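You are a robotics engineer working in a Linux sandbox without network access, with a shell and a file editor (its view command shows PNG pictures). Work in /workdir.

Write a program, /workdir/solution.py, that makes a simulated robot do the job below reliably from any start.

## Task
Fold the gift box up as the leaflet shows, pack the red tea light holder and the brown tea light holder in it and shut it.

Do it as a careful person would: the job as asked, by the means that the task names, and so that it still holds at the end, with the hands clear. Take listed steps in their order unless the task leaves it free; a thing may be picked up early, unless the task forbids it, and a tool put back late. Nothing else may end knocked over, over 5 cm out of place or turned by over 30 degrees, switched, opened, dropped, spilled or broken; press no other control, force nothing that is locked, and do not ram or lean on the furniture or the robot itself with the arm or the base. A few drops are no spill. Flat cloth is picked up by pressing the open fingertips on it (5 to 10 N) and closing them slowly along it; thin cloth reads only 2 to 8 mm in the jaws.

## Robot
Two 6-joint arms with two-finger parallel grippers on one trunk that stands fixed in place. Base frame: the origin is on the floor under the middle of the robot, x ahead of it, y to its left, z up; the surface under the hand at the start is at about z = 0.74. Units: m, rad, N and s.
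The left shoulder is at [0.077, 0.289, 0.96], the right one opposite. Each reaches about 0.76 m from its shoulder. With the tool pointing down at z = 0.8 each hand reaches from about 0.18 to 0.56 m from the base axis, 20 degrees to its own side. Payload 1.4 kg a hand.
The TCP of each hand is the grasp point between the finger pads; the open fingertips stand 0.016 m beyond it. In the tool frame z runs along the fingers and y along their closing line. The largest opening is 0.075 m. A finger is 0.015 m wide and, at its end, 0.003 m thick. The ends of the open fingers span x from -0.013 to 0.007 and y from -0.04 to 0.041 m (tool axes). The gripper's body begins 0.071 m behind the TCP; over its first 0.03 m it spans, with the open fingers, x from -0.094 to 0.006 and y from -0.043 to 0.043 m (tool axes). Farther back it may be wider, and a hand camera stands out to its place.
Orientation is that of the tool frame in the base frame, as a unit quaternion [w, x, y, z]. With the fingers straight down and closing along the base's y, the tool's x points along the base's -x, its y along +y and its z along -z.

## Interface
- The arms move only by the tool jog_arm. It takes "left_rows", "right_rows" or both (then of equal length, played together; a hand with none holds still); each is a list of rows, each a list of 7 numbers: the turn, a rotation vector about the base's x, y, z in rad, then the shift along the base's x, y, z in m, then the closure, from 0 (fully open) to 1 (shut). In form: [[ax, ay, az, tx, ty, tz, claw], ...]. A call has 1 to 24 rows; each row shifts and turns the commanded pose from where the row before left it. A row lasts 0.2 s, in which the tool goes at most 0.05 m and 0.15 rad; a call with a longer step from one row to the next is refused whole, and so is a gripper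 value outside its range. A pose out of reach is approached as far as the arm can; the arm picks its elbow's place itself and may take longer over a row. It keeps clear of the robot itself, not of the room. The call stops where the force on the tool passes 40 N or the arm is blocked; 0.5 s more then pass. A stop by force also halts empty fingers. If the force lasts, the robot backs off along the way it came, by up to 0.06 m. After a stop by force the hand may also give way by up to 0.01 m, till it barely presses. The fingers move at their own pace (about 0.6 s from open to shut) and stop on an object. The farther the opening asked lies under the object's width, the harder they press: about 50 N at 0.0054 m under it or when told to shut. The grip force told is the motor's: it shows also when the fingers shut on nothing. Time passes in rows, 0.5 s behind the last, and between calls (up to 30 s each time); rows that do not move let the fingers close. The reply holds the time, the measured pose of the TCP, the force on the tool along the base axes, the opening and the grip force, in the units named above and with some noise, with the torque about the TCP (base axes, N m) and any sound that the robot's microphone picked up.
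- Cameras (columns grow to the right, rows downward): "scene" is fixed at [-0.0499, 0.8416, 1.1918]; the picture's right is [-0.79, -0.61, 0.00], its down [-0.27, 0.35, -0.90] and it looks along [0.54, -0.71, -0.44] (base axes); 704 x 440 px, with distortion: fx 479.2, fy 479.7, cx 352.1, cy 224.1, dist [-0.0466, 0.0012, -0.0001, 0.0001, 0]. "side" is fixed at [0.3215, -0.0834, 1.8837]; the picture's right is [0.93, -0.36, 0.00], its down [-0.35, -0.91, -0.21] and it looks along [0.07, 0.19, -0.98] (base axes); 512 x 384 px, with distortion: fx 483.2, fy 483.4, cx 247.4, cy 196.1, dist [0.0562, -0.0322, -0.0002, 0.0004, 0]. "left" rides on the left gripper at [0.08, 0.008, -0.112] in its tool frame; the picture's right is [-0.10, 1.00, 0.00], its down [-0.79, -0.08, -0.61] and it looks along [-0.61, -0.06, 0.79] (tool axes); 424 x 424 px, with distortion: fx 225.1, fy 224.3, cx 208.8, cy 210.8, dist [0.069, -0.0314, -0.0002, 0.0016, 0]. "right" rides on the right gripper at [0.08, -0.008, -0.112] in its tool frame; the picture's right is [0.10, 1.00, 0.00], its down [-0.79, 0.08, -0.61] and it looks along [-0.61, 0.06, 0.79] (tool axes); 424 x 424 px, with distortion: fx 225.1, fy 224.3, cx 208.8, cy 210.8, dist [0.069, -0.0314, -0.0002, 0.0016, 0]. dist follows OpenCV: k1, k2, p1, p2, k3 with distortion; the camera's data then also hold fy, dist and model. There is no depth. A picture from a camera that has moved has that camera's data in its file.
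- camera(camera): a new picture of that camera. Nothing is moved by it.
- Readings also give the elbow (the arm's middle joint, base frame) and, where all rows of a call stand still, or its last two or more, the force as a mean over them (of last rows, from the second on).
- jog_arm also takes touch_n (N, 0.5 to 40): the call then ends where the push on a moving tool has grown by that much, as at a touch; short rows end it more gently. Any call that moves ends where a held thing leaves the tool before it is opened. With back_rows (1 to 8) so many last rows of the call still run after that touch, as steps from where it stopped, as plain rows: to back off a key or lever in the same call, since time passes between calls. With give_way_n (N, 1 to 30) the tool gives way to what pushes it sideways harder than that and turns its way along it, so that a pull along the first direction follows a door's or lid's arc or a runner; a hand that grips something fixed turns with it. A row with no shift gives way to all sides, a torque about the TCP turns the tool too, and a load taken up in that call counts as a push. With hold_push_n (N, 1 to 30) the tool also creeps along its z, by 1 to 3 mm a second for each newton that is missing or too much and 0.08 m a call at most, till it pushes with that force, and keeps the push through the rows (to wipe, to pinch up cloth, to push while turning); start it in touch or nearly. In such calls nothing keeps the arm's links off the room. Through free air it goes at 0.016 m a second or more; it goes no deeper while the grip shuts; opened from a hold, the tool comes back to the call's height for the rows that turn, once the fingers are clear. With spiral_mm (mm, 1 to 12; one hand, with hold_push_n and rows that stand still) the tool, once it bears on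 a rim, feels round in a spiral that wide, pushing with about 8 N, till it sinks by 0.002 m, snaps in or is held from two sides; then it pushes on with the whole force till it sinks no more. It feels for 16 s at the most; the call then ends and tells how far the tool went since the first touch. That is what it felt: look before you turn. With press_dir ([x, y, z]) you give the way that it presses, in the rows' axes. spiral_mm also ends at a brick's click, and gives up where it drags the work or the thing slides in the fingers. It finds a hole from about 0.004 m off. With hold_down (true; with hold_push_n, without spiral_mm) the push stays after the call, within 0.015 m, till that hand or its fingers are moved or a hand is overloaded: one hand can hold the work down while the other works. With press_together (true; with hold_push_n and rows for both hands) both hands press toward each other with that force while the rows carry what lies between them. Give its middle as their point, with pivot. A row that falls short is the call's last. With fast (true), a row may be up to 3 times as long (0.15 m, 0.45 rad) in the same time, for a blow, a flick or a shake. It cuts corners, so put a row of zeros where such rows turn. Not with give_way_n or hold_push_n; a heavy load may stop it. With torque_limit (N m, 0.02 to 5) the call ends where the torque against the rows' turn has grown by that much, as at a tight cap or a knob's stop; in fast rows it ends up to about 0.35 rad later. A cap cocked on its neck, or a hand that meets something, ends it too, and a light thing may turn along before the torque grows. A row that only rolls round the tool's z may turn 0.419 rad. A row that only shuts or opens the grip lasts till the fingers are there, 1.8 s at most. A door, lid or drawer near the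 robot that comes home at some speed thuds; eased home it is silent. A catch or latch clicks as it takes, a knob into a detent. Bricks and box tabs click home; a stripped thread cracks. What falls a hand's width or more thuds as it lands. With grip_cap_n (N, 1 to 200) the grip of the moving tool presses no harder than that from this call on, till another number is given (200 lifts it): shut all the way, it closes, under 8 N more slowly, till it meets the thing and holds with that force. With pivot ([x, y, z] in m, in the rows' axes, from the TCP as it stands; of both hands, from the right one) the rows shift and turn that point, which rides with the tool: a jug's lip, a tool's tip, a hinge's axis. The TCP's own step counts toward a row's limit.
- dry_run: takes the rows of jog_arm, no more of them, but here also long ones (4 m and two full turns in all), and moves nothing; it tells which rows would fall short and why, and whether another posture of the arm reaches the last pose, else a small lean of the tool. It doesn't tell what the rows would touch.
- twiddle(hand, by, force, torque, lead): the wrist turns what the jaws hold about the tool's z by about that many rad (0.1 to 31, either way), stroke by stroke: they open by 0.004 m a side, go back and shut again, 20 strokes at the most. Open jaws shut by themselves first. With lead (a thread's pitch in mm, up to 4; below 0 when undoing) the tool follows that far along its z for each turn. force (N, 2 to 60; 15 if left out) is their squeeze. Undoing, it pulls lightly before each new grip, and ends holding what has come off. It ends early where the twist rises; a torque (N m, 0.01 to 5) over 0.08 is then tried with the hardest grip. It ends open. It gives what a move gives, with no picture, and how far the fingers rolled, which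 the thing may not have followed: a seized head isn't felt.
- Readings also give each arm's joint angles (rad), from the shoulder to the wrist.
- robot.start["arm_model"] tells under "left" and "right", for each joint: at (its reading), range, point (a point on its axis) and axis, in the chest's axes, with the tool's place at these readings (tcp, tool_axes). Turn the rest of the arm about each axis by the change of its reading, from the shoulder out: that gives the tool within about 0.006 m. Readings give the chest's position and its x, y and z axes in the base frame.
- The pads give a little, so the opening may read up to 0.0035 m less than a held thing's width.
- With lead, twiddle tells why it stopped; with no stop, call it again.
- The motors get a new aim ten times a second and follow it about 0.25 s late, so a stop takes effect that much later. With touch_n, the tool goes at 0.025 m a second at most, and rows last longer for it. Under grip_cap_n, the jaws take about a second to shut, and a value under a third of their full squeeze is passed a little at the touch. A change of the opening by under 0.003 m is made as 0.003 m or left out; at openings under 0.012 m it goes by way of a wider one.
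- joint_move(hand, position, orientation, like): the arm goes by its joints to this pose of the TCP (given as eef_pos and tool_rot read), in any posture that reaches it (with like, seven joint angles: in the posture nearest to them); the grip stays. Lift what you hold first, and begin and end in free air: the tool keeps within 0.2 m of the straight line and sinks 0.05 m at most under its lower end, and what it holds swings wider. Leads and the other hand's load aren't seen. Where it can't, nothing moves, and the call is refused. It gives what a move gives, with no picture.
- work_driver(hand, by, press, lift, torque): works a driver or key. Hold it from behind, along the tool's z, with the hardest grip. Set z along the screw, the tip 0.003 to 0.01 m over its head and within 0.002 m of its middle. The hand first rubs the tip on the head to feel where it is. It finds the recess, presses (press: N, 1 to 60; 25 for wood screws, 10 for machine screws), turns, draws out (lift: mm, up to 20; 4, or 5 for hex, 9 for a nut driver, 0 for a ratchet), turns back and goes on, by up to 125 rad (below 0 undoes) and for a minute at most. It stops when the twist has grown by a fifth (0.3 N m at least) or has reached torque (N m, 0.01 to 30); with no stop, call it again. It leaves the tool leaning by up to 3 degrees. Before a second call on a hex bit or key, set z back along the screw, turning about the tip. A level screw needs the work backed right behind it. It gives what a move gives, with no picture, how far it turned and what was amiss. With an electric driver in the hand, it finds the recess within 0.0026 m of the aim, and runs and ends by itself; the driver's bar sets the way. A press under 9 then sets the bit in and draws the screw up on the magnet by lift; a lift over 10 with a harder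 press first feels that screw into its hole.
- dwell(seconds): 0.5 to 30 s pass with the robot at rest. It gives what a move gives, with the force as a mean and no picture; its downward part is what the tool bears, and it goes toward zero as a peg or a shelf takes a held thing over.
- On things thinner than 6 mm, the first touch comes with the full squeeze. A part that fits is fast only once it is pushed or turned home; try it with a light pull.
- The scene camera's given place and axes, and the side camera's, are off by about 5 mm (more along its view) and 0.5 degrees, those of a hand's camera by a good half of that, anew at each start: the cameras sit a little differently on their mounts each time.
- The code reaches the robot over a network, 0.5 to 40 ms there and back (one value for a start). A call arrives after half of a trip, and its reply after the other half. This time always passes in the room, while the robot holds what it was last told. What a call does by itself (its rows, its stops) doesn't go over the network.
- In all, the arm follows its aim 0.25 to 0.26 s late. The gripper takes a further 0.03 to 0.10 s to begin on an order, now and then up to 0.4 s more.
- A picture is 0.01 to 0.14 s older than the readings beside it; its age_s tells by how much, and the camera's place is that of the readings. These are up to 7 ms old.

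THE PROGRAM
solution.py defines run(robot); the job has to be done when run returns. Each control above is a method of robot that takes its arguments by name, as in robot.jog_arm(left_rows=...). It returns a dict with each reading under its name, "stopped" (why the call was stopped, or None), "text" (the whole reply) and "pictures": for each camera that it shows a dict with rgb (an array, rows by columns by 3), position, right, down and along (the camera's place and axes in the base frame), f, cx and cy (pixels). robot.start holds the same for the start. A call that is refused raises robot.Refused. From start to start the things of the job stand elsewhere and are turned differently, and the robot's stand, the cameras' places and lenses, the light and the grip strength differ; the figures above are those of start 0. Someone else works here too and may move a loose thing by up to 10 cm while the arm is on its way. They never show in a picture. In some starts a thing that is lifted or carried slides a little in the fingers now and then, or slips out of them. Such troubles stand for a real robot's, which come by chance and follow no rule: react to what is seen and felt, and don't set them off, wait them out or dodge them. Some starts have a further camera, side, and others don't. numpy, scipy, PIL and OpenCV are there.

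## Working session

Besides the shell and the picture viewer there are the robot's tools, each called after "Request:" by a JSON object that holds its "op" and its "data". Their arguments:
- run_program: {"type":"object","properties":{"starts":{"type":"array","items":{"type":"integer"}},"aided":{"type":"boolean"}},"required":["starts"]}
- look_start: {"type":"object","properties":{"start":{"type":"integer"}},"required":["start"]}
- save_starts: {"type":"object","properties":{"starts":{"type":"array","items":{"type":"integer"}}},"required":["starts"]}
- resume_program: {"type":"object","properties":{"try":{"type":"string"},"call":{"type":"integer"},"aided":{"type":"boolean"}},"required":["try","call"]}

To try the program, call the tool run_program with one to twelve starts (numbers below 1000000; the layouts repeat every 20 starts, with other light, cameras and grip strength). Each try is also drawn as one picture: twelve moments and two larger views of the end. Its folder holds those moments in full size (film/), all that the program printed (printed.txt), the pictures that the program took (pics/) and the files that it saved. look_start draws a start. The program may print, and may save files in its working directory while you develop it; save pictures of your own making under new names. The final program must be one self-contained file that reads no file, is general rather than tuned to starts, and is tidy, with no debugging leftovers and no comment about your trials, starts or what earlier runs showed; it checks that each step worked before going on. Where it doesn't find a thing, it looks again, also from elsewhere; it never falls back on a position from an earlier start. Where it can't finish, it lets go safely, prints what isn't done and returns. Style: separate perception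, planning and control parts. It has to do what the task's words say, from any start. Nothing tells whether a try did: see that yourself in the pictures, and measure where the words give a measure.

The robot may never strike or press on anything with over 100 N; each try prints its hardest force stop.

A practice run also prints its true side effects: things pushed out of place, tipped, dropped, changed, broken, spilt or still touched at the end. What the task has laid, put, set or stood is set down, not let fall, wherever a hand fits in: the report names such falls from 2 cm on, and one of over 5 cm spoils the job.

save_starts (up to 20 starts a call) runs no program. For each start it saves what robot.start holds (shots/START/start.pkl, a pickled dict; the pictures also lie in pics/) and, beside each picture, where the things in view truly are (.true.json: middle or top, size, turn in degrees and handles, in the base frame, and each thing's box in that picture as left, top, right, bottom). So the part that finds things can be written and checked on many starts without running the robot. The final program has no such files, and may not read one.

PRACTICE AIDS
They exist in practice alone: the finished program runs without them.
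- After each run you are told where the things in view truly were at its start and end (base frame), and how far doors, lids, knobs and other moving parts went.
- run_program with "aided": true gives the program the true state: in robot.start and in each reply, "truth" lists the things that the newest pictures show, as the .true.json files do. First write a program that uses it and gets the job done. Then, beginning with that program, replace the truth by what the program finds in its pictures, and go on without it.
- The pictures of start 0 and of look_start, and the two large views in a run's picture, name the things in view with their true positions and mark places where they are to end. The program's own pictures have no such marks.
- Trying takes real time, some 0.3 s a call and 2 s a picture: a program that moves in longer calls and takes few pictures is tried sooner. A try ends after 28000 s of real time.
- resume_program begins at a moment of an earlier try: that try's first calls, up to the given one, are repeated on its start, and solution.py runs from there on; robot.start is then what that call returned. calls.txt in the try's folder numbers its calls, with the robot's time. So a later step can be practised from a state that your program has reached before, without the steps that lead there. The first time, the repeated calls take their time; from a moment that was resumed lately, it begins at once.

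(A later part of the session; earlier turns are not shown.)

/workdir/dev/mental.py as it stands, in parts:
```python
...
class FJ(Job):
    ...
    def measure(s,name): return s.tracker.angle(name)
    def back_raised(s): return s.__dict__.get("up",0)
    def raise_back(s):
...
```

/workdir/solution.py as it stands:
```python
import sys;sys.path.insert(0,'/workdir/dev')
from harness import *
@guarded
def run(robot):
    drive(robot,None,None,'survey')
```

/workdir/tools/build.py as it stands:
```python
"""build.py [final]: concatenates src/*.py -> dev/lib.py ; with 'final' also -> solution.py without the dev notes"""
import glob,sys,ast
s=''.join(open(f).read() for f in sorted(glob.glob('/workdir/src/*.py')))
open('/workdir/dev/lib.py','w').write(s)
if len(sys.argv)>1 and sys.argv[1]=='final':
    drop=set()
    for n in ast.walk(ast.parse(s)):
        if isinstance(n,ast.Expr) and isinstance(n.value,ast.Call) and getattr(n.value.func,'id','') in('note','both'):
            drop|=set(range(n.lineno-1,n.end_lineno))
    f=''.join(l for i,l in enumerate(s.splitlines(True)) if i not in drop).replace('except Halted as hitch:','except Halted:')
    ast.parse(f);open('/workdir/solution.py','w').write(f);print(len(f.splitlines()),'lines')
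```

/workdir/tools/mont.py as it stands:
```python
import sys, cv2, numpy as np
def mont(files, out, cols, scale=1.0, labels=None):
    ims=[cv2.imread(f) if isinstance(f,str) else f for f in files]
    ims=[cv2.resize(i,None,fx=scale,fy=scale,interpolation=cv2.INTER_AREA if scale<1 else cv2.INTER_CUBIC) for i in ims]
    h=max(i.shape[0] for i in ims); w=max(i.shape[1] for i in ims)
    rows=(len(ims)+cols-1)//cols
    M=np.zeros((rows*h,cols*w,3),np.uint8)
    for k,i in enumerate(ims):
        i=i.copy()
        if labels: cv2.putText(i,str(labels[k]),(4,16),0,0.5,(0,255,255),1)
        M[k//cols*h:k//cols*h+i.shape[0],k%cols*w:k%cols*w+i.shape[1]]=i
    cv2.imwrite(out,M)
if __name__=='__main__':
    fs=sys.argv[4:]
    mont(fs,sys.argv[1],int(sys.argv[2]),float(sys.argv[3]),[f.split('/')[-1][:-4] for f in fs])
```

```bash
cd /workdir && sed -i 's/^    def back_raised(s): return/    def lid_shut(s): return s.lowered\n    def back_raised(s): return/' dev/mental.py; python3 tools/build.py final && cp solution.py final_g.py && cp -r src src_138 && awk 'length>120' solution.py; python3 -m pyflakes solution.py; P=runs/136_start210/pics; ls $P | grep png | tail -14 | tr '\n' ' '; python3 tools/mont.py view/m210.png 6 0.5 $(ls $P/*.png | sort -t/ -k4 -n | tail -12)
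```

```text
2837 lines
913_left.png 915_right.png 918_right.png 921_right.png 924_right.png 939_left.png 941_right.png 945_right.png 949_right.png 952_right.png 969_left.png 972_right.png 977_left.png 989_right.png 
python3.13: No module named pyflakes
```

View /workdir/view/m210.png

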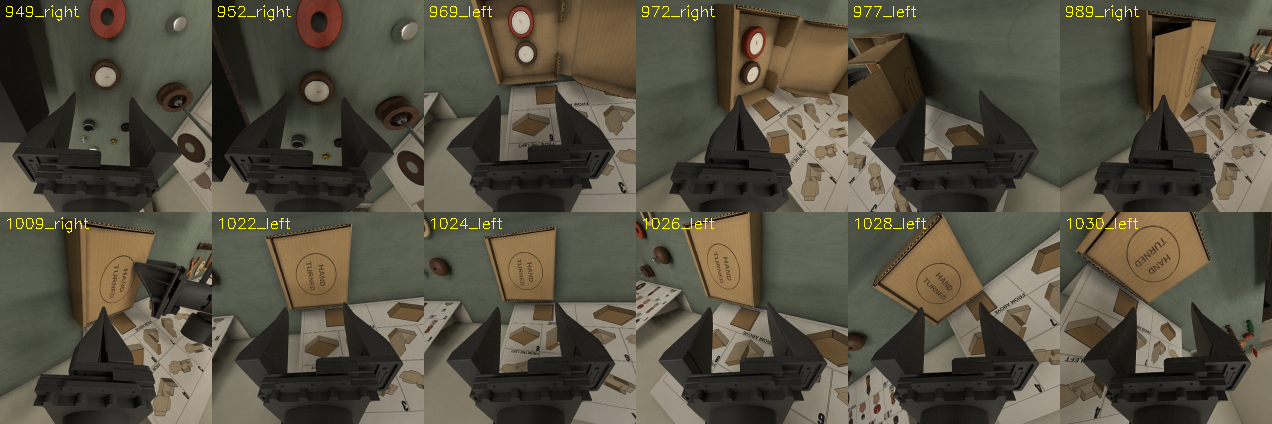

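Request:
{"op": "run_program", "data": {"starts": [214,215,216,217,218,219,220,221,222,224,227,228]}}

```text
start 214: the program ran to its end; ended at 2259 s after 897 calls; force stops 2, the hardest at 40 N; side effects: none; picture: runs/138_start214/film.png
truly, at the start (base frame, m): gift box middle [0.378, 0.092, 0.741], turned -14.0 degrees; tea light holder middle [0.598, -0.157, 0.749], turned -108.0 degrees; gift box inside top [0.378, 0.093, 0.743], turned -14.0 degrees; tea light holder middle [0.385, -0.173, 0.749], turned -91.0 degrees; gift box left side middle [0.27, 0.118, 0.741], turned to 0.0 degrees (shut 90.0, open 0.0); gift box left front ear middle [0.245, 0.013, 0.741], turned to -0.0 degrees (shut 90.0, open 0.0); maple band middle [0.325, -0.293, 0.746], turned -90.0 degrees; gift box inner wall middle [0.34, -0.064, 0.741], turned to 0.0 degrees (shut 90.0, open 0.0); gift box front wall middle [0.353, -0.011, 0.741], turned to -0.0 degrees (shut 90.0, open 0.0); gift box left back ear middle [0.295, 0.22, 0.741], turned to 0.0 degrees (shut 90.0, open 0.0); gift box wall top middle [0.346, -0.038, 0.741], turned to -0.0 degrees (shut 90.0, open 0.0); mill head middle [0.435, -0.293, 0.759], turned -90.0 degrees; gift box back wall middle [0.403, 0.195, 0.741], turned to -0.0 degrees (shut 90.0, open 0.0); mill collar middle [0.355, -0.388, 0.748], turned -90.0 degrees; gift box right side middle [0.485, 0.066, 0.741], turned to 0.0 degrees (shut 90.0, open 0.0); gift box right front ear middle [0.46, -0.039, 0.741], turned to -0.0 degrees (shut 90.0, open 0.0)
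truly, at the end (base frame, m): gift box middle [0.376, 0.017, 0.741], turned -3.0 degrees; tea light holder middle [0.425, 0.013, 0.752], turned -153.0 degrees; gift box inside top [0.376, 0.018, 0.743], turned -3.0 degrees; tea light holder middle [0.34, 0.021, 0.752], turned -152.0 degrees; turned tree middle [0.295, 0.577, 0.765], turned -90.0 degrees; pyramid post middle [0.39, 0.542, 0.8], turned -90.0 degrees; pyramid post middle [0.39, 0.602, 0.8], turned -90.0 degrees; turned tree middle [0.295, 0.637, 0.765], turned -90.0 degrees; pyramid post middle [0.39, 0.662, 0.8], turned -90.0 degrees; turned tree middle [0.295, 0.697, 0.765], turned -90.0 degrees; mill collar middle [0.355, -0.388, 0.748], turned -90.0 degrees; pyramid post middle [0.39, 0.722, 0.8], turned -90.0 degrees; top cross middle [0.492, 0.592, 0.745], turned -90.0 degrees; maple band middle [0.325, -0.293, 0.746], turned -90.0 degrees; mill knob middle [0.455, -0.388, 0.75], turned -90.0 degrees; mill foot middle [0.505, -0.508, 0.827], turned -90.0 degrees
truly, parts that move: gift box left side turns from 90 (shut) to 0 (open) degrees: 0 at the start, 0 to 144.6 on the way, 89.6 at the end; gift box left front ear turns from 90 (shut) to 0 (open) degrees: -0 at the start, -23.9 to 138.9 on the way, 89.6 at the end; gift box inner wall turns from 90 (shut) to 0 (open) degrees: 0 at the start, -0.1 to 109.6 on the way, 85.7 at the end; gift box front wall turns from 90 (shut) to 0 (open) degrees: -0 at the start, -0.1 to 91 on the way, 89.4 at the end; gift box left back ear turns from 90 (shut) to 0 (open) degrees: 0 at the start, -23.8 to 147 on the way, 89.4 at the end; gift box wall top turns from 90 (shut) to 0 (open) degrees: -0 at the start, -0.1 to 105 on the way, 93.5 at the end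; gift box back wall turns from 90 (shut) to 0 (open) degrees: -0 at the start, -1.2 to 90.5 on the way, 87.8 at the end; gift box right side turns from 90 (shut) to 0 (open) degrees: 0 at the start, 0 to 148.1 on the way, 89.6 at the end
The box is folded, packed and shut.

start 215: the program ran to its end; ended at 2115 s after 799 calls; force stops 1, the hardest at 40 N; side effects: none; picture: runs/138_start215/film.png
truly, at the start (base frame, m): gift box middle [0.368, 0.016, 0.741], turned 3.0 degrees; tea light holder middle [0.296, -0.259, 0.749], turned -158.0 degrees; gift box inside top [0.368, 0.017, 0.743], turned 3.0 degrees; tea light holder middle [0.489, -0.215, 0.749], turned 74.0 degrees; gift box left side middle [0.257, 0.009, 0.741], turned to 0.0 degrees (shut 90.0, open 0.0); gift box left back ear middle [0.252, 0.114, 0.741], turned to 0.0 degrees (shut 90.0, open 0.0); gift box left front ear middle [0.264, -0.098, 0.741], turned to -0.0 degrees (shut 90.0, open 0.0); gift box back wall middle [0.362, 0.121, 0.741], turned to -0.0 degrees (shut 90.0, open 0.0); gift box front wall middle [0.374, -0.09, 0.741], turned to -0.0 degrees (shut 90.0, open 0.0); gift box wall top middle [0.376, -0.117, 0.741], turned to -0.0 degrees (shut 90.0, open 0.0); gift box inner wall middle [0.377, -0.144, 0.741], turned to 0.0 degrees (shut 90.0, open 0.0); gift box left lid wing middle [0.256, 0.219, 0.741], turned to 0.0 degrees (shut 90.0, open 0.0); gift box right side middle [0.478, 0.022, 0.741], turned to 0.0 degrees (shut 90.0, open 0.0); maple band middle [0.325, -0.393, 0.746], turned -90.0 degrees; gift box lid middle [0.356, 0.222, 0.741], turned to 0.0 degrees (shut 90.0, open 0.0); gift box right back ear middle [0.472, 0.127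, 0.741], turned to 0.0 degrees (shut 90.0, open 0.0)
truly, at the end (base frame, m): gift box middle [0.379, -0.058, 0.741], turned 1.0 degrees; tea light holder middle [0.338, -0.056, 0.752], turned 171.0 degrees; gift box inside top [0.379, -0.057, 0.743], turned 1.0 degrees; tea light holder middle [0.418, -0.054, 0.752], turned 164.0 degrees; turned tree middle [0.295, 0.477, 0.765], turned -90.0 degrees; mill collar middle [0.355, -0.488, 0.748], turned -90.0 degrees; pyramid post middle [0.39, 0.502, 0.8], turned -90.0 degrees; pyramid post middle [0.39, 0.562, 0.8], turned -90.0 degrees; pyramid post middle [0.39, 0.442, 0.8], turned -90.0 degrees; maple band middle [0.325, -0.393, 0.746], turned -90.0 degrees; mill knob middle [0.455, -0.488, 0.75], turned -90.0 degrees; mill head middle [0.435, -0.393, 0.759], turned -90.0 degrees; mill foot middle [0.505, -0.608, 0.827], turned -90.0 degrees; top cross middle [0.492, 0.492, 0.745], turned -90.0 degrees; pepper mill leaflet middle [0.633, -0.608, 0.887], turned -90.0 degrees; mill barrel middle [0.49, -0.813, 0.775], turned -90.0 degrees
truly, parts that move: gift box left side turns from 90 (shut) to 0 (open) degrees: 0 at the start, 0 to 147.2 on the way, 89.7 at the end; gift box left back ear turns from 90 (shut) to 0 (open) degrees: 0 at the start, -30.2 to 146.6 on the way, 89.4 at the end; gift box left front ear turns from 90 (shut) to 0 (open) degrees: -0 at the start, -30.2 to 139.3 on the way, 89.6 at the end; gift box back wall turns from 90 (shut) to 0 (open) degrees: -0 at the start, -0.7 to 90.5 on the way, 87.5 at the end; gift box front wall turns from 90 (shut) to 0 (open) degrees: -0 at the start, -0.2 to 90.7 on the way, 89.4 at the end; gift box wall top turns from 90 (shut) to 0 (open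) degrees: -0 at the start, -0 to 112.2 on the way, 93.7 at the end; gift box inner wall turns from 90 (shut) to 0 (open) degrees: 0 at the start, 0 to 109.3 on the way, 85.4 at the end; gift box left lid wing turns from 90 (shut) to 0 (open) degrees: 0 at the start, 0 to 155.8 on the way, 91.8 at the end
The box is folded, packed and shut.

start 216: the program ran to its end; ended at 2401 s after 951 calls; force stops 0; side effects: none; picture: runs/138_start216/film.png
truly, at the start (base frame, m): gift box middle [0.411, -0.018, 0.741], turned 19.0 degrees; tea light holder middle [0.388, -0.309, 0.749], turned 144.0 degrees; gift box inside top [0.41, -0.017, 0.743], turned 19.0 degrees; tea light holder middle [0.286, -0.263, 0.749], turned 14.0 degrees; pyramid post middle [0.39, 0.442, 0.8], turned -90.0 degrees; turned tree middle [0.295, 0.477, 0.765], turned -90.0 degrees; pyramid post middle [0.39, 0.502, 0.8], turned -90.0 degrees; gift box lid flap middle [0.314, 0.268, 0.741], turned to 0.0 degrees (shut 90.0, open 0.0); turned tree middle [0.295, 0.537, 0.765], turned -90.0 degrees; pyramid post middle [0.39, 0.562, 0.8], turned -90.0 degrees; mill collar middle [0.355, -0.488, 0.748], turned -90.0 degrees; gift box lid middle [0.345, 0.177, 0.741], turned to 0.0 degrees (shut 90.0, open 0.0); gift box right lid wing middle [0.439, 0.212, 0.741], turned to 0.0 degrees (shut 90.0, open 0.0); turned tree middle [0.295, 0.597, 0.765], turned -90.0 degrees; top cross middle [0.492, 0.492, 0.745], turned -90.0 degrees; maple band middle [0.325, -0.393, 0.746], turned -90.0 degrees
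truly, at the end (base frame, m): gift box middle [0.385, -0.041, 0.741], turned -2.0 degrees; tea light holder middle [0.344, -0.037, 0.752], turned 24.0 degrees; gift box inside top [0.385, -0.04, 0.743], turned -2.0 degrees; tea light holder middle [0.422, -0.038, 0.752], turned 101.0 degrees; turned tree middle [0.295, 0.537, 0.765], turned -90.0 degrees; turned tree middle [0.295, 0.477, 0.765], turned -90.0 degrees; pyramid post middle [0.39, 0.502, 0.8], turned -90.0 degrees; turned tree middle [0.295, 0.597, 0.765], turned -90.0 degrees; pyramid post middle [0.39, 0.562, 0.8], turned -90.0 degrees; pyramid post middle [0.39, 0.442, 0.8], turned -90.0 degrees; pyramid post middle [0.39, 0.622, 0.8], turned -90.0 degrees; mill collar middle [0.355, -0.488, 0.748], turned -90.0 degrees; maple band middle [0.325, -0.393, 0.746], turned -90.0 degrees; mill knob middle [0.455, -0.488, 0.75], turned -90.0 degrees; top cross middle [0.492, 0.492, 0.745], turned -90.0 degrees; mill head middle [0.435, -0.393, 0.759], turned -90.0 degrees
truly, parts that move: gift box lid flap turns from 90 (shut) to 0 (open) degrees: 0 at the start, 0 to 111.8 on the way, 86 at the end; gift box lid turns from 90 (shut) to 0 (open) degrees: 0 at the start, -0.6 to 93.9 on the way, 93.9 at the end; gift box right lid wing turns from 90 (shut) to 0 (open) degrees: 0 at the start, 0 to 159.4 on the way, 95.2 at the end; gift box left side turns from 90 (shut) to 0 (open) degrees: 0 at the start, 0 to 145.4 on the way, 89.6 at the end; gift box left front ear turns from 90 (shut) to 0 (open) degrees: -0 at the start, -26.1 to 139.7 on the way, 89.6 at the end; gift box left lid wing turns from 90 (shut) to 0 (open) degrees: 0 at the start, 0 to 157.8 on the way, 93.1 at the end; gift box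 left back ear turns from 90 (shut) to 0 (open) degrees: 0 at the start, -26.1 to 146.5 on the way, 89.5 at the end; gift box back wall turns from 90 (shut) to 0 (open) degrees: -0 at the start, -1.7 to 90.5 on the way, 88.6 at the end
The box is folded, packed and shut.

start 217: the program ran to its end; ended at 1944 s after 749 calls; force stops 0; side effects: none; picture: runs/138_start217/film.png
truly, at the start (base frame, m): gift box middle [0.377, -0.007, 0.741], turned 18.0 degrees; tea light holder middle [0.337, -0.318, 0.749], turned 89.0 degrees; gift box inside top [0.377, -0.005, 0.743], turned 18.0 degrees; tea light holder middle [0.532, -0.251, 0.749], turned -24.0 degrees; pyramid post middle [0.39, 0.442, 0.8], turned -90.0 degrees; pyramid post middle [0.39, 0.502, 0.8], turned -90.0 degrees; pyramid post middle [0.39, 0.562, 0.8], turned -90.0 degrees; turned tree middle [0.295, 0.477, 0.765], turned -90.0 degrees; turned tree middle [0.295, 0.537, 0.765], turned -90.0 degrees; top cross middle [0.492, 0.492, 0.745], turned -90.0 degrees; mill head middle [0.435, -0.393, 0.759], turned -90.0 degrees; maple band middle [0.325, -0.393, 0.746], turned -90.0 degrees; pyramid post middle [0.39, 0.622, 0.8], turned -90.0 degrees; gift box inner wall middle [0.426, -0.159, 0.741], turned to 0.0 degrees (shut 90.0, open 0.0); gift box left front ear middle [0.305, -0.143, 0.741], turned to -0.0 degrees (shut 90.0, open 0.0); gift box wall top middle [0.418, -0.134, 0.741], turned to -0.0 degrees (shut 90.0, open 0.0)
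truly, at the end (base frame, m): gift box middle [0.424, -0.041, 0.741], turned -2.0 degrees; tea light holder middle [0.387, -0.038, 0.752], turned -19.0 degrees; gift box inside top [0.424, -0.04, 0.743], turned -2.0 degrees; tea light holder middle [0.463, -0.039, 0.752], turned 54.0 degrees; turned tree middle [0.295, 0.477, 0.765], turned -90.0 degrees; pyramid post middle [0.39, 0.502, 0.8], turned -90.0 degrees; pyramid post middle [0.39, 0.562, 0.8], turned -90.0 degrees; pyramid post middle [0.39, 0.442, 0.8], turned -90.0 degrees; mill collar middle [0.355, -0.488, 0.748], turned -90.0 degrees; pyramid post middle [0.39, 0.622, 0.8], turned -90.0 degrees; maple band middle [0.325, -0.393, 0.746], turned -90.0 degrees; mill knob middle [0.455, -0.488, 0.75], turned -90.0 degrees; mill head middle [0.435, -0.393, 0.759], turned -90.0 degrees; top cross middle [0.492, 0.492, 0.745], turned -90.0 degrees; mill foot middle [0.505, -0.608, 0.827], turned -90.0 degrees; turntable spindle middle [0.5, 0.642, 0.812], turned -90.0 degrees
truly, parts that move: gift box inner wall turns from 90 (shut) to 0 (open) degrees: 0 at the start, 0 to 108.7 on the way, 85.5 at the end; gift box left front ear turns from 90 (shut) to 0 (open) degrees: -0 at the start, -20.2 to 139.2 on the way, 89.6 at the end; gift box wall top turns from 90 (shut) to 0 (open) degrees: -0 at the start, -0 to 111.6 on the way, 93.7 at the end; gift box lid flap turns from 90 (shut) to 0 (open) degrees: 0 at the start, 0 to 112.6 on the way, 84.8 at the end; gift box left side turns from 90 (shut) to 0 (open) degrees: 0 at the start, 0 to 143.2 on the way, 89.7 at the end; gift box right lid wing turns from 90 (shut) to 0 (open) degrees: 0 at the start, 0 to 163.8 on the way, 98 at the end; gift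 box front wall turns from 90 (shut) to 0 (open) degrees: -0 at the start, -0.2 to 90.7 on the way, 89.4 at the end; gift box left lid wing turns from 90 (shut) to 0 (open) degrees: 0 at the start, 0 to 155.3 on the way, 92.8 at the end
The box is folded, packed and shut.

start 218: the program ran to its end; ended at 2069 s after 775 calls; force stops 0; side effects: none; picture: runs/138_start218/film.png
truly, at the start (base frame, m): gift box middle [0.334, 0.097, 0.741], turned 33.0 degrees; tea light holder middle [0.339, -0.146, 0.749], turned -133.0 degrees; gift box inside top [0.334, 0.098, 0.743], turned 33.0 degrees; tea light holder middle [0.245, -0.201, 0.749], turned -9.0 degrees; gift box left side middle [0.241, 0.037, 0.741], turned to 0.0 degrees (shut 90.0, open 0.0); gift box front wall middle [0.391, 0.007, 0.741], turned to -0.0 degrees (shut 90.0, open 0.0); gift box back wall middle [0.278, 0.186, 0.741], turned to -0.0 degrees (shut 90.0, open 0.0); gift box wall top middle [0.406, -0.016, 0.741], turned to -0.0 degrees (shut 90.0, open 0.0); gift box left front ear middle [0.299, -0.053, 0.741], turned to -0.0 degrees (shut 90.0, open 0.0); gift box right side middle [0.428, 0.156, 0.741], turned to 0.0 degrees (shut 90.0, open 0.0); gift box inner wall middle [0.421, -0.038, 0.741], turned to -0.0 degrees (shut 90.0, open 0.0); gift box left back ear middle [0.185, 0.126, 0.741], turned to 0.0 degrees (shut 90.0, open 0.0); gift box right front ear middle [0.485, 0.066, 0.741], turned to -0.0 degrees (shut 90.0, open 0.0); gift box leaflet middle [0.584, 0.111, 0.887], turned -90.0 degrees; gift box right back ear middle [0.371, 0.245, 0.741], turned to 0.0 degrees (shut 90.0, open 0.0); gift box lid middle [0.224, 0.271, 0.741],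 turned to -0.0 degrees (shut 90.0, open 0.0)
truly, at the end (base frame, m): gift box middle [0.369, 0.007, 0.741], turned 1.0 degrees; tea light holder middle [0.33, 0.005, 0.752], turned -148.0 degrees; gift box inside top [0.369, 0.008, 0.743], turned 1.0 degrees; tea light holder middle [0.401, 0.012, 0.752], turned 81.0 degrees; turned tree middle [0.245, 0.527, 0.765], turned -90.0 degrees; pyramid post middle [0.34, 0.552, 0.8], turned -90.0 degrees; pyramid post middle [0.34, 0.492, 0.8], turned -90.0 degrees; turned tree middle [0.245, 0.587, 0.765], turned -90.0 degrees; pyramid post middle [0.34, 0.612, 0.8], turned -90.0 degrees; turned tree middle [0.245, 0.647, 0.765], turned -90.0 degrees; mill collar middle [0.305, -0.438, 0.748], turned -90.0 degrees; pyramid post middle [0.34, 0.672, 0.8], turned -90.0 degrees; mill knob middle [0.405, -0.438, 0.75], turned -90.0 degrees; maple band middle [0.275, -0.343, 0.746], turned -90.0 degrees; mill foot middle [0.455, -0.558, 0.827], turned -90.0 degrees; top cross middle [0.442, 0.542, 0.745], turned -90.0 degrees
truly, parts that move: gift box left side turns from 90 (shut) to 0 (open) degrees: 0 at the start, 0 to 146.5 on the way, 89.7 at the end; gift box front wall turns from 90 (shut) to 0 (open) degrees: -0 at the start, -0.2 to 90.8 on the way, 89.4 at the end; gift box back wall turns from 90 (shut) to 0 (open) degrees: -0 at the start, -0.6 to 90.5 on the way, 87.7 at the end; gift box wall top turns from 90 (shut) to 0 (open) degrees: -0 at the start, -0 to 112.7 on the way, 93.6 at the end; gift box left front ear turns from 90 (shut) to 0 (open) degrees: -0 at the start, -27.9 to 140.1 on the way, 89.6 at the end; gift box right side turns from 90 (shut) to 0 (open) degrees: 0 at the start, 0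 to 147.8 on the way, 89.6 at the end; gift box inner wall turns from 90 (shut) to 0 (open) degrees: -0 at the start, -0 to 109.7 on the way, 85.5 at the end; gift box left back ear turns from 90 (shut) to 0 (open) degrees: 0 at the start, -27.9 to 147.3 on the way, 89.4 at the end
The box is folded, packed and shut.

start 219: the program ran to its end; ended at 2532 s after 986 calls; force stops 3, the hardest at 40 N; side effects: none; picture: runs/138_start219/film.png
truly, at the start (base frame, m): gift box middle [0.346, 0.027, 0.741], turned 5.0 degrees; tea light holder middle [0.383, -0.224, 0.749], turned 58.0 degrees; gift box inside top [0.346, 0.028, 0.743], turned 5.0 degrees; tea light holder middle [0.497, -0.266, 0.749], turned 178.0 degrees; mill head middle [0.385, -0.343, 0.759], turned -90.0 degrees; maple band middle [0.275, -0.343, 0.746], turned -90.0 degrees; gift box left side middle [0.236, 0.018, 0.741], turned to 0.0 degrees (shut 90.0, open 0.0); gift box left back ear middle [0.228, 0.122, 0.741], turned to 0.0 degrees (shut 90.0, open 0.0); gift box back wall middle [0.338, 0.132, 0.741], turned to -0.0 degrees (shut 90.0, open 0.0); mill collar middle [0.305, -0.438, 0.748], turned -90.0 degrees; gift box left front ear middle [0.245, -0.089, 0.741], turned to -0.0 degrees (shut 90.0, open 0.0); gift box front wall middle [0.355, -0.079, 0.741], turned to -0.0 degrees (shut 90.0, open 0.0); mill knob middle [0.405, -0.438, 0.75], turned -90.0 degrees; gift box inner wall middle [0.359, -0.133, 0.741], turned to 0.0 degrees (shut 90.0, open 0.0); gift box wall top middle [0.357, -0.106, 0.741], turned to -0.0 degrees (shut 90.0, open 0.0); gift box right side middle [0.456, 0.036, 0.741], turned to 0.0 degrees (shut 90.0, open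 0.0)
truly, at the end (base frame, m): gift box middle [0.342, -0.081, 0.741], turned -14.0 degrees; tea light holder middle [0.301, -0.072, 0.752], turned -41.0 degrees; gift box inside top [0.343, -0.08, 0.743], turned -14.0 degrees; tea light holder middle [0.377, -0.087, 0.752], turned -125.0 degrees; pyramid post middle [0.34, 0.552, 0.8], turned -90.0 degrees; pyramid post middle [0.34, 0.492, 0.8], turned -90.0 degrees; mill collar middle [0.305, -0.438, 0.748], turned -90.0 degrees; turned tree middle [0.245, 0.587, 0.765], turned -90.0 degrees; pyramid post middle [0.34, 0.612, 0.8], turned -90.0 degrees; turned tree middle [0.245, 0.647, 0.765], turned -90.0 degrees; mill knob middle [0.405, -0.438, 0.75], turned -90.0 degrees; pyramid post middle [0.34, 0.672, 0.8], turned -90.0 degrees; mill foot middle [0.455, -0.558, 0.827], turned -90.0 degrees; maple band middle [0.275, -0.343, 0.746], turned -90.0 degrees; mill head middle [0.385, -0.343, 0.759], turned -90.0 degrees; pepper mill leaflet middle [0.583, -0.558, 0.887], turned -90.0 degrees
truly, parts that move: gift box left side turns from 90 (shut) to 0 (open) degrees: 0 at the start, 0 to 146.3 on the way, 91.2 at the end; gift box left back ear turns from 90 (shut) to 0 (open) degrees: 0 at the start, -27.9 to 152.2 on the way, 90 at the end; gift box back wall turns from 90 (shut) to 0 (open) degrees: -0 at the start, -0.5 to 90.6 on the way, 87.5 at the end; gift box left front ear turns from 90 (shut) to 0 (open) degrees: -0 at the start, -27.9 to 139.5 on the way, 89.6 at the end; gift box front wall turns from 90 (shut) to 0 (open) degrees: -0 at the start, -0.1 to 90.8 on the way, 89.4 at the end; gift box inner wall turns from 90 (shut) to 0 (open) degrees: 0 at the start, -0.1 to 109.9 on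 the way, 94.7 at the end; gift box wall top turns from 90 (shut) to 0 (open) degrees: -0 at the start, -0.1 to 109.3 on the way, 84.4 at the end; gift box right side turns from 90 (shut) to 0 (open) degrees: 0 at the start, 0 to 146.4 on the way, 91.5 at the end
The box is folded, packed and shut.

start 220: the program ran to its end; ended at 2170 s after 799 calls; force stops 0; side effects: none; picture: runs/138_start220/film.png
truly, at the start (base frame, m): gift box middle [0.386, 0.145, 0.741], turned 23.0 degrees; tea light holder middle [0.436, -0.12, 0.749], turned 142.0 degrees; gift box inside top [0.385, 0.146, 0.743], turned 23.0 degrees; tea light holder middle [0.593, -0.068, 0.749], turned -109.0 degrees; gift box left side middle [0.284, 0.101, 0.741], turned to 0.0 degrees (shut 90.0, open 0.0); gift box left back ear middle [0.243, 0.198, 0.741], turned to 0.0 degrees (shut 90.0, open 0.0); gift box back wall middle [0.344, 0.242, 0.741], turned to -0.0 degrees (shut 90.0, open 0.0); gift box left front ear middle [0.326, 0.003, 0.741], turned to -0.0 degrees (shut 90.0, open 0.0); maple band middle [0.325, -0.243, 0.746], turned -90.0 degrees; gift box front wall middle [0.427, 0.048, 0.741], turned to -0.0 degrees (shut 90.0, open 0.0); mill head middle [0.435, -0.243, 0.759], turned -90.0 degrees; gift box wall top middle [0.438, 0.023, 0.741], turned to -0.0 degrees (shut 90.0, open 0.0); gift box inner wall middle [0.449, -0.002, 0.741], turned to 0.0 degrees (shut 90.0, open 0.0); gift box right side middle [0.487, 0.189, 0.741], turned to 0.0 degrees (shut 90.0, open 0.0); gift box left lid wing middle [0.211, 0.298, 0.741], turned to 0.0 degrees (shut 90.0, open 0.0); gift box lid middle [0.304, 0.334, 0.741], turned to -0.0 degrees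 (shut 90.0, open 0.0)
truly, at the end (base frame, m): gift box middle [0.417, 0.064, 0.741], turned 0.0 degrees; tea light holder middle [0.376, 0.068, 0.752], turned 82.0 degrees; gift box inside top [0.417, 0.066, 0.743], turned 0.0 degrees; tea light holder middle [0.455, 0.066, 0.752], turned -152.0 degrees; pyramid post middle [0.39, 0.592, 0.8], turned -90.0 degrees; turned tree middle [0.295, 0.627, 0.765], turned -90.0 degrees; pyramid post middle [0.39, 0.652, 0.8], turned -90.0 degrees; turned tree middle [0.295, 0.687, 0.765], turned -90.0 degrees; pyramid post middle [0.39, 0.712, 0.8], turned -90.0 degrees; mill collar middle [0.355, -0.338, 0.748], turned -90.0 degrees; turned tree middle [0.295, 0.747, 0.765], turned -90.0 degrees; pyramid post middle [0.39, 0.772, 0.8], turned -90.0 degrees; mill foot middle [0.505, -0.458, 0.827], turned -90.0 degrees; mill barrel middle [0.49, -0.663, 0.775], turned -90.0 degrees; top cross middle [0.492, 0.642, 0.745], turned -90.0 degrees; mill knob middle [0.455, -0.338, 0.75], turned -90.0 degrees
truly, parts that move: gift box left side turns from 90 (shut) to 0 (open) degrees: 0 at the start, 0 to 147.7 on the way, 90 at the end; gift box left back ear turns from 90 (shut) to 0 (open) degrees: 0 at the start, -32.4 to 147.1 on the way, 89.5 at the end; gift box back wall turns from 90 (shut) to 0 (open) degrees: -0 at the start, -0.9 to 90.5 on the way, 89.4 at the end; gift box left front ear turns from 90 (shut) to 0 (open) degrees: -0 at the start, -32.5 to 139.5 on the way, 89.6 at the end; gift box front wall turns from 90 (shut) to 0 (open) degrees: -0 at the start, -0.1 to 91 on the way, 89.4 at the end; gift box wall top turns from 90 (shut) to 0 (open) degrees: -0 at the start, -0 to 110.6 on the way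, 90.9 at the end; gift box inner wall turns from 90 (shut) to 0 (open) degrees: 0 at the start, -0.2 to 109.8 on the way, 88.3 at the end; gift box right side turns from 90 (shut) to 0 (open) degrees: 0 at the start, 0 to 146.7 on the way, 89.5 at the end
The box is folded, packed and shut.

start 221: the program ran to its end; ended at 2505 s after 970 calls; force stops 0; side effects: none; picture: runs/138_start221/film.png
truly, at the start (base frame, m): gift box middle [0.297, 0.159, 0.741], turned 23.0 degrees; tea light holder middle [0.224, -0.11, 0.749], turned -166.0 degrees; gift box inside top [0.297, 0.161, 0.743], turned 23.0 degrees; tea light holder middle [0.432, -0.137, 0.749], turned 95.0 degrees; gift box leaflet middle [0.527, 0.166, 0.887], turned -91.0 degrees; gift box inner wall middle [0.36, 0.012, 0.741], turned to 0.0 degrees (shut 90.0, open 0.0); gift box right side middle [0.399, 0.203, 0.741], turned to 0.0 degrees (shut 90.0, open 0.0); gift box wall top middle [0.349, 0.037, 0.741], turned to -0.0 degrees (shut 90.0, open 0.0); gift box left front ear middle [0.237, 0.017, 0.741], turned to -0.0 degrees (shut 90.0, open 0.0); gift box back wall middle [0.256, 0.257, 0.741], turned to -0.0 degrees (shut 90.0, open 0.0); gift box right back ear middle [0.358, 0.299, 0.741], turned to 0.0 degrees (shut 90.0, open 0.0); gift box front wall middle [0.338, 0.062, 0.741], turned to -0.0 degrees (shut 90.0, open 0.0); gift box right front ear middle [0.441, 0.104, 0.741], turned to -0.0 degrees (shut 90.0, open 0.0); mill head middle [0.335, -0.293, 0.759], turned -90.0 degrees; gift box left side middle [0.195, 0.116, 0.741], turned to 0.0 degrees (shut 90.0, open 0.0); gift box left back ear middle [0.155, 0.213, 0.741], turned to 0.0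 degrees (shut 90.0, open 0.0)
truly, at the end (base frame, m): gift box middle [0.352, 0.03, 0.741], turned 1.0 degrees; tea light holder middle [0.307, 0.033, 0.752], turned -152.0 degrees; gift box inside top [0.352, 0.032, 0.743], turned 1.0 degrees; tea light holder middle [0.384, 0.039, 0.752], turned -10.0 degrees; pyramid post middle [0.29, 0.542, 0.8], turned -90.0 degrees; pyramid post middle [0.29, 0.602, 0.8], turned -90.0 degrees; turned tree middle [0.195, 0.577, 0.765], turned -90.0 degrees; pyramid post middle [0.29, 0.662, 0.8], turned -90.0 degrees; turned tree middle [0.195, 0.637, 0.765], turned -90.0 degrees; mill collar middle [0.255, -0.388, 0.748], turned -90.0 degrees; mill foot middle [0.405, -0.508, 0.827], turned -90.0 degrees; mill knob middle [0.355, -0.388, 0.75], turned -90.0 degrees; turned tree middle [0.195, 0.697, 0.765], turned -90.0 degrees; pyramid post middle [0.29, 0.722, 0.8], turned -90.0 degrees; top cross middle [0.392, 0.592, 0.745], turned -90.0 degrees; pepper mill leaflet middle [0.533, -0.508, 0.887], turned -90.0 degrees
truly, parts that move: gift box inner wall turns from 90 (shut) to 0 (open) degrees: 0 at the start, -0.1 to 109.1 on the way, 84.7 at the end; gift box right side turns from 90 (shut) to 0 (open) degrees: 0 at the start, 0 to 150.1 on the way, 90.2 at the end; gift box wall top turns from 90 (shut) to 0 (open) degrees: -0 at the start, -0.1 to 107.6 on the way, 94.4 at the end; gift box left front ear turns from 90 (shut) to 0 (open) degrees: -0 at the start, -27.9 to 139.1 on the way, 89.6 at the end; gift box back wall turns from 90 (shut) to 0 (open) degrees: -0 at the start, -0.7 to 90.5 on the way, 87.5 at the end; gift box right back ear turns from 90 (shut) to 0 (open) degrees: 0 at the start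, -42.7 to 147.7 on the way, 89.4 at the end; gift box front wall turns from 90 (shut) to 0 (open) degrees: -0 at the start, -0.2 to 90.8 on the way, 89.4 at the end; gift box right front ear turns from 90 (shut) to 0 (open) degrees: -0 at the start, -42.8 to 139.8 on the way, 89.6 at the end
The box is folded, packed and shut.

start 222: the program ran to its end; ended at 2195 s after 872 calls; force stops 1, the hardest at 40 N; side effects: none; picture: runs/138_start222/film.png
truly, at the start (base frame, m): gift box middle [0.336, 0.161, 0.741], turned -8.0 degrees; tea light holder middle [0.25, -0.086, 0.749], turned 34.0 degrees; gift box inside top [0.336, 0.163, 0.743], turned -8.0 degrees; tea light holder middle [0.476, -0.152, 0.749], turned 171.0 degrees; mill foot middle [0.455, -0.458, 0.827], turned -90.0 degrees; mill barrel middle [0.44, -0.663, 0.775], turned -90.0 degrees; pepper mill leaflet middle [0.583, -0.458, 0.887], turned -90.0 degrees; mill collar middle [0.305, -0.338, 0.748], turned -90.0 degrees; mill knob middle [0.405, -0.338, 0.75], turned -90.0 degrees; gift box left side middle [0.226, 0.177, 0.741], turned to 0.0 degrees (shut 90.0, open 0.0); gift box front wall middle [0.321, 0.057, 0.741], turned to -0.0 degrees (shut 90.0, open 0.0); gift box left front ear middle [0.211, 0.071, 0.741], turned to -0.0 degrees (shut 90.0, open 0.0); gift box back wall middle [0.351, 0.266, 0.741], turned to -0.0 degrees (shut 90.0, open 0.0); gift box wall top middle [0.317, 0.03, 0.741], turned to -0.0 degrees (shut 90.0, open 0.0); gift box left back ear middle [0.242, 0.282, 0.741], turned to 0.0 degrees (shut 90.0, open 0.0); gift box right side middle [0.445, 0.145, 0.741], turned to 0.0 degrees (shut 90.0, open 0.0)
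truly, at the end (base frame, m): gift box middle [0.35, 0.057, 0.741], turned -1.0 degrees; gift box inside top [0.35, 0.058, 0.743], turned -1.0 degrees; tea light holder middle [0.383, 0.059, 0.752], turned -157.0 degrees; pyramid post middle [0.34, 0.592, 0.8], turned -90.0 degrees; turned tree middle [0.245, 0.627, 0.765], turned -90.0 degrees; pyramid post middle [0.34, 0.652, 0.8], turned -90.0 degrees; turned tree middle [0.245, 0.687, 0.765], turned -90.0 degrees; pyramid post middle [0.34, 0.712, 0.8], turned -90.0 degrees; mill collar middle [0.305, -0.338, 0.748], turned -90.0 degrees; turned tree middle [0.245, 0.747, 0.765], turned -90.0 degrees; top cross middle [0.442, 0.642, 0.745], turned -90.0 degrees; pyramid post middle [0.34, 0.772, 0.8], turned -90.0 degrees; mill foot middle [0.455, -0.458, 0.827], turned -90.0 degrees; mill barrel middle [0.44, -0.663, 0.775], turned -90.0 degrees; mill knob middle [0.405, -0.338, 0.75], turned -90.0 degrees; maple band middle [0.275, -0.243, 0.746], turned -90.0 degrees
truly, parts that move: gift box left side turns from 90 (shut) to 0 (open) degrees: 0 at the start, 0 to 145.2 on the way, 89.5 at the end; gift box front wall turns from 90 (shut) to 0 (open) degrees: -0 at the start, -0.2 to 90.9 on the way, 89.4 at the end; gift box left front ear turns from 90 (shut) to 0 (open) degrees: -0 at the start, -25.5 to 139 on the way, 89.6 at the end; gift box back wall turns from 90 (shut) to 0 (open) degrees: -0 at the start, -1.3 to 90.5 on the way, 89.5 at the end; gift box wall top turns from 90 (shut) to 0 (open) degrees: -0 at the start, -0 to 109.7 on the way, 91.7 at the end; gift box left back ear turns from 90 (shut) to 0 (open) degrees: 0 at the start, -25.5 to 147.1 on the way, 89.5 at the end; gift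 box right side turns from 90 (shut) to 0 (open) degrees: 0 at the start, 0 to 146.8 on the way, 89.5 at the end; gift box inner wall turns from 90 (shut) to 0 (open) degrees: 0 at the start, 0 to 110.5 on the way, 87.7 at the end
The box is folded, packed and shut.

start 224: the program ran to its end; ended at 2625 s after 1036 calls; force stops 2, the hardest at 40 N; side effects: none; picture: runs/138_start224/film.png
truly, at the start (base frame, m): gift box middle [0.27, 0.182, 0.741], turned 11.0 degrees; tea light holder middle [0.357, -0.089, 0.749], turned -14.0 degrees; gift box inside top [0.27, 0.184, 0.743], turned 11.0 degrees; tea light holder middle [0.524, -0.117, 0.749], turned 139.0 degrees; mill collar middle [0.255, -0.338, 0.748], turned -90.0 degrees; gift box right side middle [0.379, 0.203, 0.741], turned to 0.0 degrees (shut 90.0, open 0.0); mill knob middle [0.355, -0.338, 0.75], turned -90.0 degrees; gift box right back ear middle [0.36, 0.306, 0.741], turned to 0.0 degrees (shut 90.0, open 0.0); gift box back wall middle [0.251, 0.286, 0.741], turned to -0.0 degrees (shut 90.0, open 0.0); mill foot middle [0.405, -0.458, 0.827], turned -90.0 degrees; gift box leaflet middle [0.532, 0.202, 0.887], turned -90.0 degrees; pepper mill leaflet middle [0.533, -0.458, 0.887], turned -90.0 degrees; mill head middle [0.335, -0.243, 0.759], turned -90.0 degrees; gift box front wall middle [0.29, 0.078, 0.741], turned to -0.0 degrees (shut 90.0, open 0.0); gift box right front ear middle [0.399, 0.097, 0.741], turned to -0.0 degrees (shut 90.0, open 0.0); gift box right lid wing middle [0.33, 0.406, 0.741], turned to 0.0 degrees (shut 90.0, open 0.0)
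truly, at the end (base frame, m): gift box middle [0.36, 0.099, 0.741], turned 2.0 degrees; tea light holder middle [0.403, 0.121, 0.752], turned 77.0 degrees; gift box inside top [0.36, 0.101, 0.743], turned 2.0 degrees; tea light holder middle [0.324, 0.098, 0.752], turned -177.0 degrees; pyramid post middle [0.29, 0.592, 0.8], turned -90.0 degrees; pyramid post middle [0.29, 0.652, 0.8], turned -90.0 degrees; turned tree middle [0.195, 0.627, 0.765], turned -90.0 degrees; pyramid post middle [0.29, 0.712, 0.8], turned -90.0 degrees; turned tree middle [0.195, 0.687, 0.765], turned -90.0 degrees; mill foot middle [0.405, -0.458, 0.827], turned -90.0 degrees; mill barrel middle [0.39, -0.663, 0.775], turned -90.0 degrees; mill collar middle [0.255, -0.338, 0.748], turned -90.0 degrees; top cross middle [0.392, 0.642, 0.745], turned -90.0 degrees; mill knob middle [0.355, -0.338, 0.75], turned -90.0 degrees; turned tree middle [0.195, 0.747, 0.765], turned -90.0 degrees; pepper mill leaflet middle [0.533, -0.458, 0.887], turned -90.0 degrees
truly, parts that move: gift box right side turns from 90 (shut) to 0 (open) degrees: 0 at the start, 0 to 146.6 on the way, 89.7 at the end; gift box right back ear turns from 90 (shut) to 0 (open) degrees: 0 at the start, -27.9 to 147.9 on the way, 89.4 at the end; gift box back wall turns from 90 (shut) to 0 (open) degrees: -0 at the start, -0.9 to 90.5 on the way, 87.6 at the end; gift box front wall turns from 90 (shut) to 0 (open) degrees: -0 at the start, -0.2 to 91 on the way, 89.4 at the end; gift box right front ear turns from 90 (shut) to 0 (open) degrees: -0 at the start, -27.9 to 138.6 on the way, 89.6 at the end; gift box right lid wing turns from 90 (shut) to 0 (open) degrees: 0 at the start, 0 to 163.7 on the way, 97.7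 at the end; gift box lid turns from 90 (shut) to 0 (open) degrees: 0 at the start, -0.7 to 94.9 on the way, 94.9 at the end; gift box left side turns from 90 (shut) to 0 (open) degrees: 0 at the start, 0 to 145.9 on the way, 89.7 at the end
The box is folded, packed and shut.

start 227: the program ran to its end; ended at 2546 s after 1009 calls; force stops 0; side effects: none; picture: runs/138_start227/film.png
truly, at the start (base frame, m): gift box middle [0.27, 0.169, 0.741], turned 1.0 degrees; tea light holder middle [0.193, -0.068, 0.749], turned -67.0 degrees; gift box inside top [0.27, 0.171, 0.743], turned 1.0 degrees; tea light holder middle [0.313, -0.106, 0.749], turned 39.0 degrees; gift box leaflet middle [0.526, 0.208, 0.887], turned -89.0 degrees; gift box right back ear middle [0.379, 0.275, 0.741], turned to 0.0 degrees (shut 90.0, open 0.0); gift box back wall middle [0.269, 0.275, 0.741], turned to -0.0 degrees (shut 90.0, open 0.0); gift box right lid wing middle [0.368, 0.379, 0.741], turned to 0.0 degrees (shut 90.0, open 0.0); gift box right side middle [0.38, 0.17, 0.741], turned to 0.0 degrees (shut 90.0, open 0.0); gift box lid middle [0.267, 0.375, 0.741], turned to 0.0 degrees (shut 90.0, open 0.0); gift box inner wall middle [0.272, 0.009, 0.741], turned to 0.0 degrees (shut 90.0, open 0.0); gift box wall top middle [0.271, 0.036, 0.741], turned to -0.0 degrees (shut 90.0, open 0.0); gift box front wall middle [0.271, 0.063, 0.741], turned to -0.0 degrees (shut 90.0, open 0.0); gift box left back ear middle [0.158, 0.273, 0.741], turned to 0.0 degrees (shut 90.0, open 0.0); mill head middle [0.335, -0.243, 0.759], turned -90.0 degrees; gift box left front ear middle [0.16, 0.06, 0.741], turned to -0.0 degrees (shut 90.0, open 0.0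)
truly, at the end (base frame, m): gift box middle [0.351, 0.087, 0.741], turned 0.0 degrees; tea light holder middle [0.303, 0.091, 0.752], turned -49.0 degrees; gift box inside top [0.351, 0.089, 0.743], turned 0.0 degrees; pyramid post middle [0.29, 0.592, 0.8], turned -90.0 degrees; pyramid post middle [0.29, 0.652, 0.8], turned -90.0 degrees; pyramid post middle [0.29, 0.712, 0.8], turned -90.0 degrees; mill foot middle [0.405, -0.458, 0.827], turned -90.0 degrees; top cross middle [0.392, 0.642, 0.745], turned -90.0 degrees; mill barrel middle [0.39, -0.663, 0.775], turned -90.0 degrees; mill collar middle [0.255, -0.338, 0.748], turned -90.0 degrees; mill knob middle [0.355, -0.338, 0.75], turned -90.0 degrees; pepper mill leaflet middle [0.533, -0.458, 0.887], turned -90.0 degrees; maple band middle [0.225, -0.243, 0.746], turned -90.0 degrees; mill head middle [0.335, -0.243, 0.759], turned -90.0 degrees; turntable spindle middle [0.4, 0.792, 0.812], turned -90.0 degrees; gift box left back ear middle [0.291, 0.166, 0.766], turned to 89.4 degrees (shut 90.0, open 0.0)
truly, parts that move: gift box right back ear turns from 90 (shut) to 0 (open) degrees: 0 at the start, -25.5 to 148.2 on the way, 89.4 at the end; gift box back wall turns from 90 (shut) to 0 (open) degrees: -0 at the start, -1.2 to 90.5 on the way, 87.7 at the end; gift box right lid wing turns from 90 (shut) to 0 (open) degrees: 0 at the start, 0 to 160.8 on the way, 96.1 at the end; gift box right side turns from 90 (shut) to 0 (open) degrees: 0 at the start, 0 to 145.2 on the way, 89.6 at the end; gift box lid turns from 90 (shut) to 0 (open) degrees: 0 at the start, -0.9 to 94.7 on the way, 94.7 at the end; gift box inner wall turns from 90 (shut) to 0 (open) degrees: 0 at the start, -0.1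 to 105.8 on the way, 85.6 at the end; gift box wall top turns from 90 (shut) to 0 (open) degrees: -0 at the start, -0 to 118.2 on the way, 93.6 at the end; gift box front wall turns from 90 (shut) to 0 (open) degrees: -0 at the start, -0.2 to 91 on the way, 89.4 at the end
The box is folded, packed and shut.

start 228: the program ran to its end; ended at 2618 s after 1028 calls; force stops 0; side effects: none; picture: runs/138_start228/film.png
truly, at the start (base frame, m): gift box middle [0.249, 0.188, 0.741], turned -7.0 degrees; tea light holder middle [0.288, -0.094, 0.749], turned 89.0 degrees; gift box inside top [0.25, 0.19, 0.743], turned -7.0 degrees; tea light holder middle [0.373, 0.003, 0.749], turned 103.0 degrees; pepper mill leaflet middle [0.533, -0.408, 0.887], turned -90.0 degrees; mill foot middle [0.405, -0.408, 0.827], turned -90.0 degrees; mill knob middle [0.355, -0.288, 0.75], turned -90.0 degrees; mill barrel middle [0.39, -0.613, 0.775], turned -90.0 degrees; gift box leaflet middle [0.531, 0.255, 0.887], turned -91.0 degrees; gift box back wall middle [0.262, 0.293, 0.741], turned to -0.0 degrees (shut 90.0, open 0.0); gift box right back ear middle [0.372, 0.279, 0.741], turned to 0.0 degrees (shut 90.0, open 0.0); mill collar middle [0.255, -0.288, 0.748], turned -90.0 degrees; gift box right side middle [0.359, 0.175, 0.741], turned to 0.0 degrees (shut 90.0, open 0.0); gift box lid middle [0.274, 0.393, 0.741], turned to 0.0 degrees (shut 90.0, open 0.0); gift box right lid wing middle [0.374, 0.384, 0.741], turned to 0.0 degrees (shut 90.0, open 0.0); mill head middle [0.335, -0.193, 0.759], turned -90.0 degrees
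truly, at the end (base frame, m): gift box middle [0.364, 0.065, 0.741], turned 0.0 degrees; tea light holder middle [0.322, 0.066, 0.752], turned -165.0 degrees; gift box inside top [0.364, 0.066, 0.743], turned 0.0 degrees; tea light holder middle [0.404, 0.068, 0.752], turned -146.0 degrees; pyramid post middle [0.29, 0.642, 0.8], turned -90.0 degrees; pyramid post middle [0.29, 0.702, 0.8], turned -90.0 degrees; turned tree middle [0.195, 0.677, 0.765], turned -90.0 degrees; mill barrel middle [0.39, -0.613, 0.775], turned -90.0 degrees; mill foot middle [0.405, -0.408, 0.827], turned -90.0 degrees; pyramid post middle [0.29, 0.762, 0.8], turned -90.0 degrees; turned tree middle [0.195, 0.737, 0.765], turned -90.0 degrees; top cross middle [0.392, 0.692, 0.745], turned -90.0 degrees; mill collar middle [0.255, -0.288, 0.748], turned -90.0 degrees; pepper mill leaflet middle [0.533, -0.408, 0.887], turned -90.0 degrees; mill knob middle [0.354, -0.29, 0.75], turned -95.0 degrees; turned tree middle [0.195, 0.797, 0.765], turned -90.0 degrees
truly, parts that move: gift box back wall turns from 90 (shut) to 0 (open) degrees: -0 at the start, -1.4 to 90.5 on the way, 89.1 at the end; gift box right back ear turns from 90 (shut) to 0 (open) degrees: 0 at the start, -27.8 to 147.1 on the way, 89.5 at the end; gift box right side turns from 90 (shut) to 0 (open) degrees: 0 at the start, 0 to 148 on the way, 89.5 at the end; gift box lid turns from 90 (shut) to 0 (open) degrees: 0 at the start, -0.9 to 93.4 on the way, 93.4 at the end; gift box right lid wing turns from 90 (shut) to 0 (open) degrees: 0 at the start, 0 to 164.4 on the way, 95.7 at the end; gift box left back ear turns from 90 (shut) to 0 (open) degrees: 0 at the start, -26.9 to 146.8 on the way, 89.5 at the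 end; gift box left side turns from 90 (shut) to 0 (open) degrees: 0 at the start, 0 to 145.7 on the way, 89.5 at the end; gift box inner wall turns from 90 (shut) to 0 (open) degrees: 0 at the start, 0 to 104.2 on the way, 88.4 at the end
The box is folded, packed and shut.
```

```bash
cd /workdir; cat > dev/q5.py <<'E'
import sys,glob,re,cv2,numpy as np
rows=[]
for d in sorted(glob.glob(f'/workdir/runs/{sys.argv[1]}_start*')):
    fs=sorted(glob.glob(d+'/pics/*.png'),key=lambda f:int(f.split('/')[-1].split('_')[0]))
    film=sorted(glob.glob(d+'/film/*'))
    row=[cv2.resize(cv2.imread(f)[:300],None,fx=.42,fy=.42,interpolation=cv2.INTER_AREA) for f in fs[-11:-8]+fs[-6:-5]+fs[-2:]]
    im=np.hstack(row);cv2.putText(im,d[-3:],(3,15),0,.55,(0,255,255),2);rows.append(im)
cv2.imwrite('/workdir/view/ends.png',np.vstack(rows))
E
python3 dev/q5.py 138
```

```text
(no output)
```

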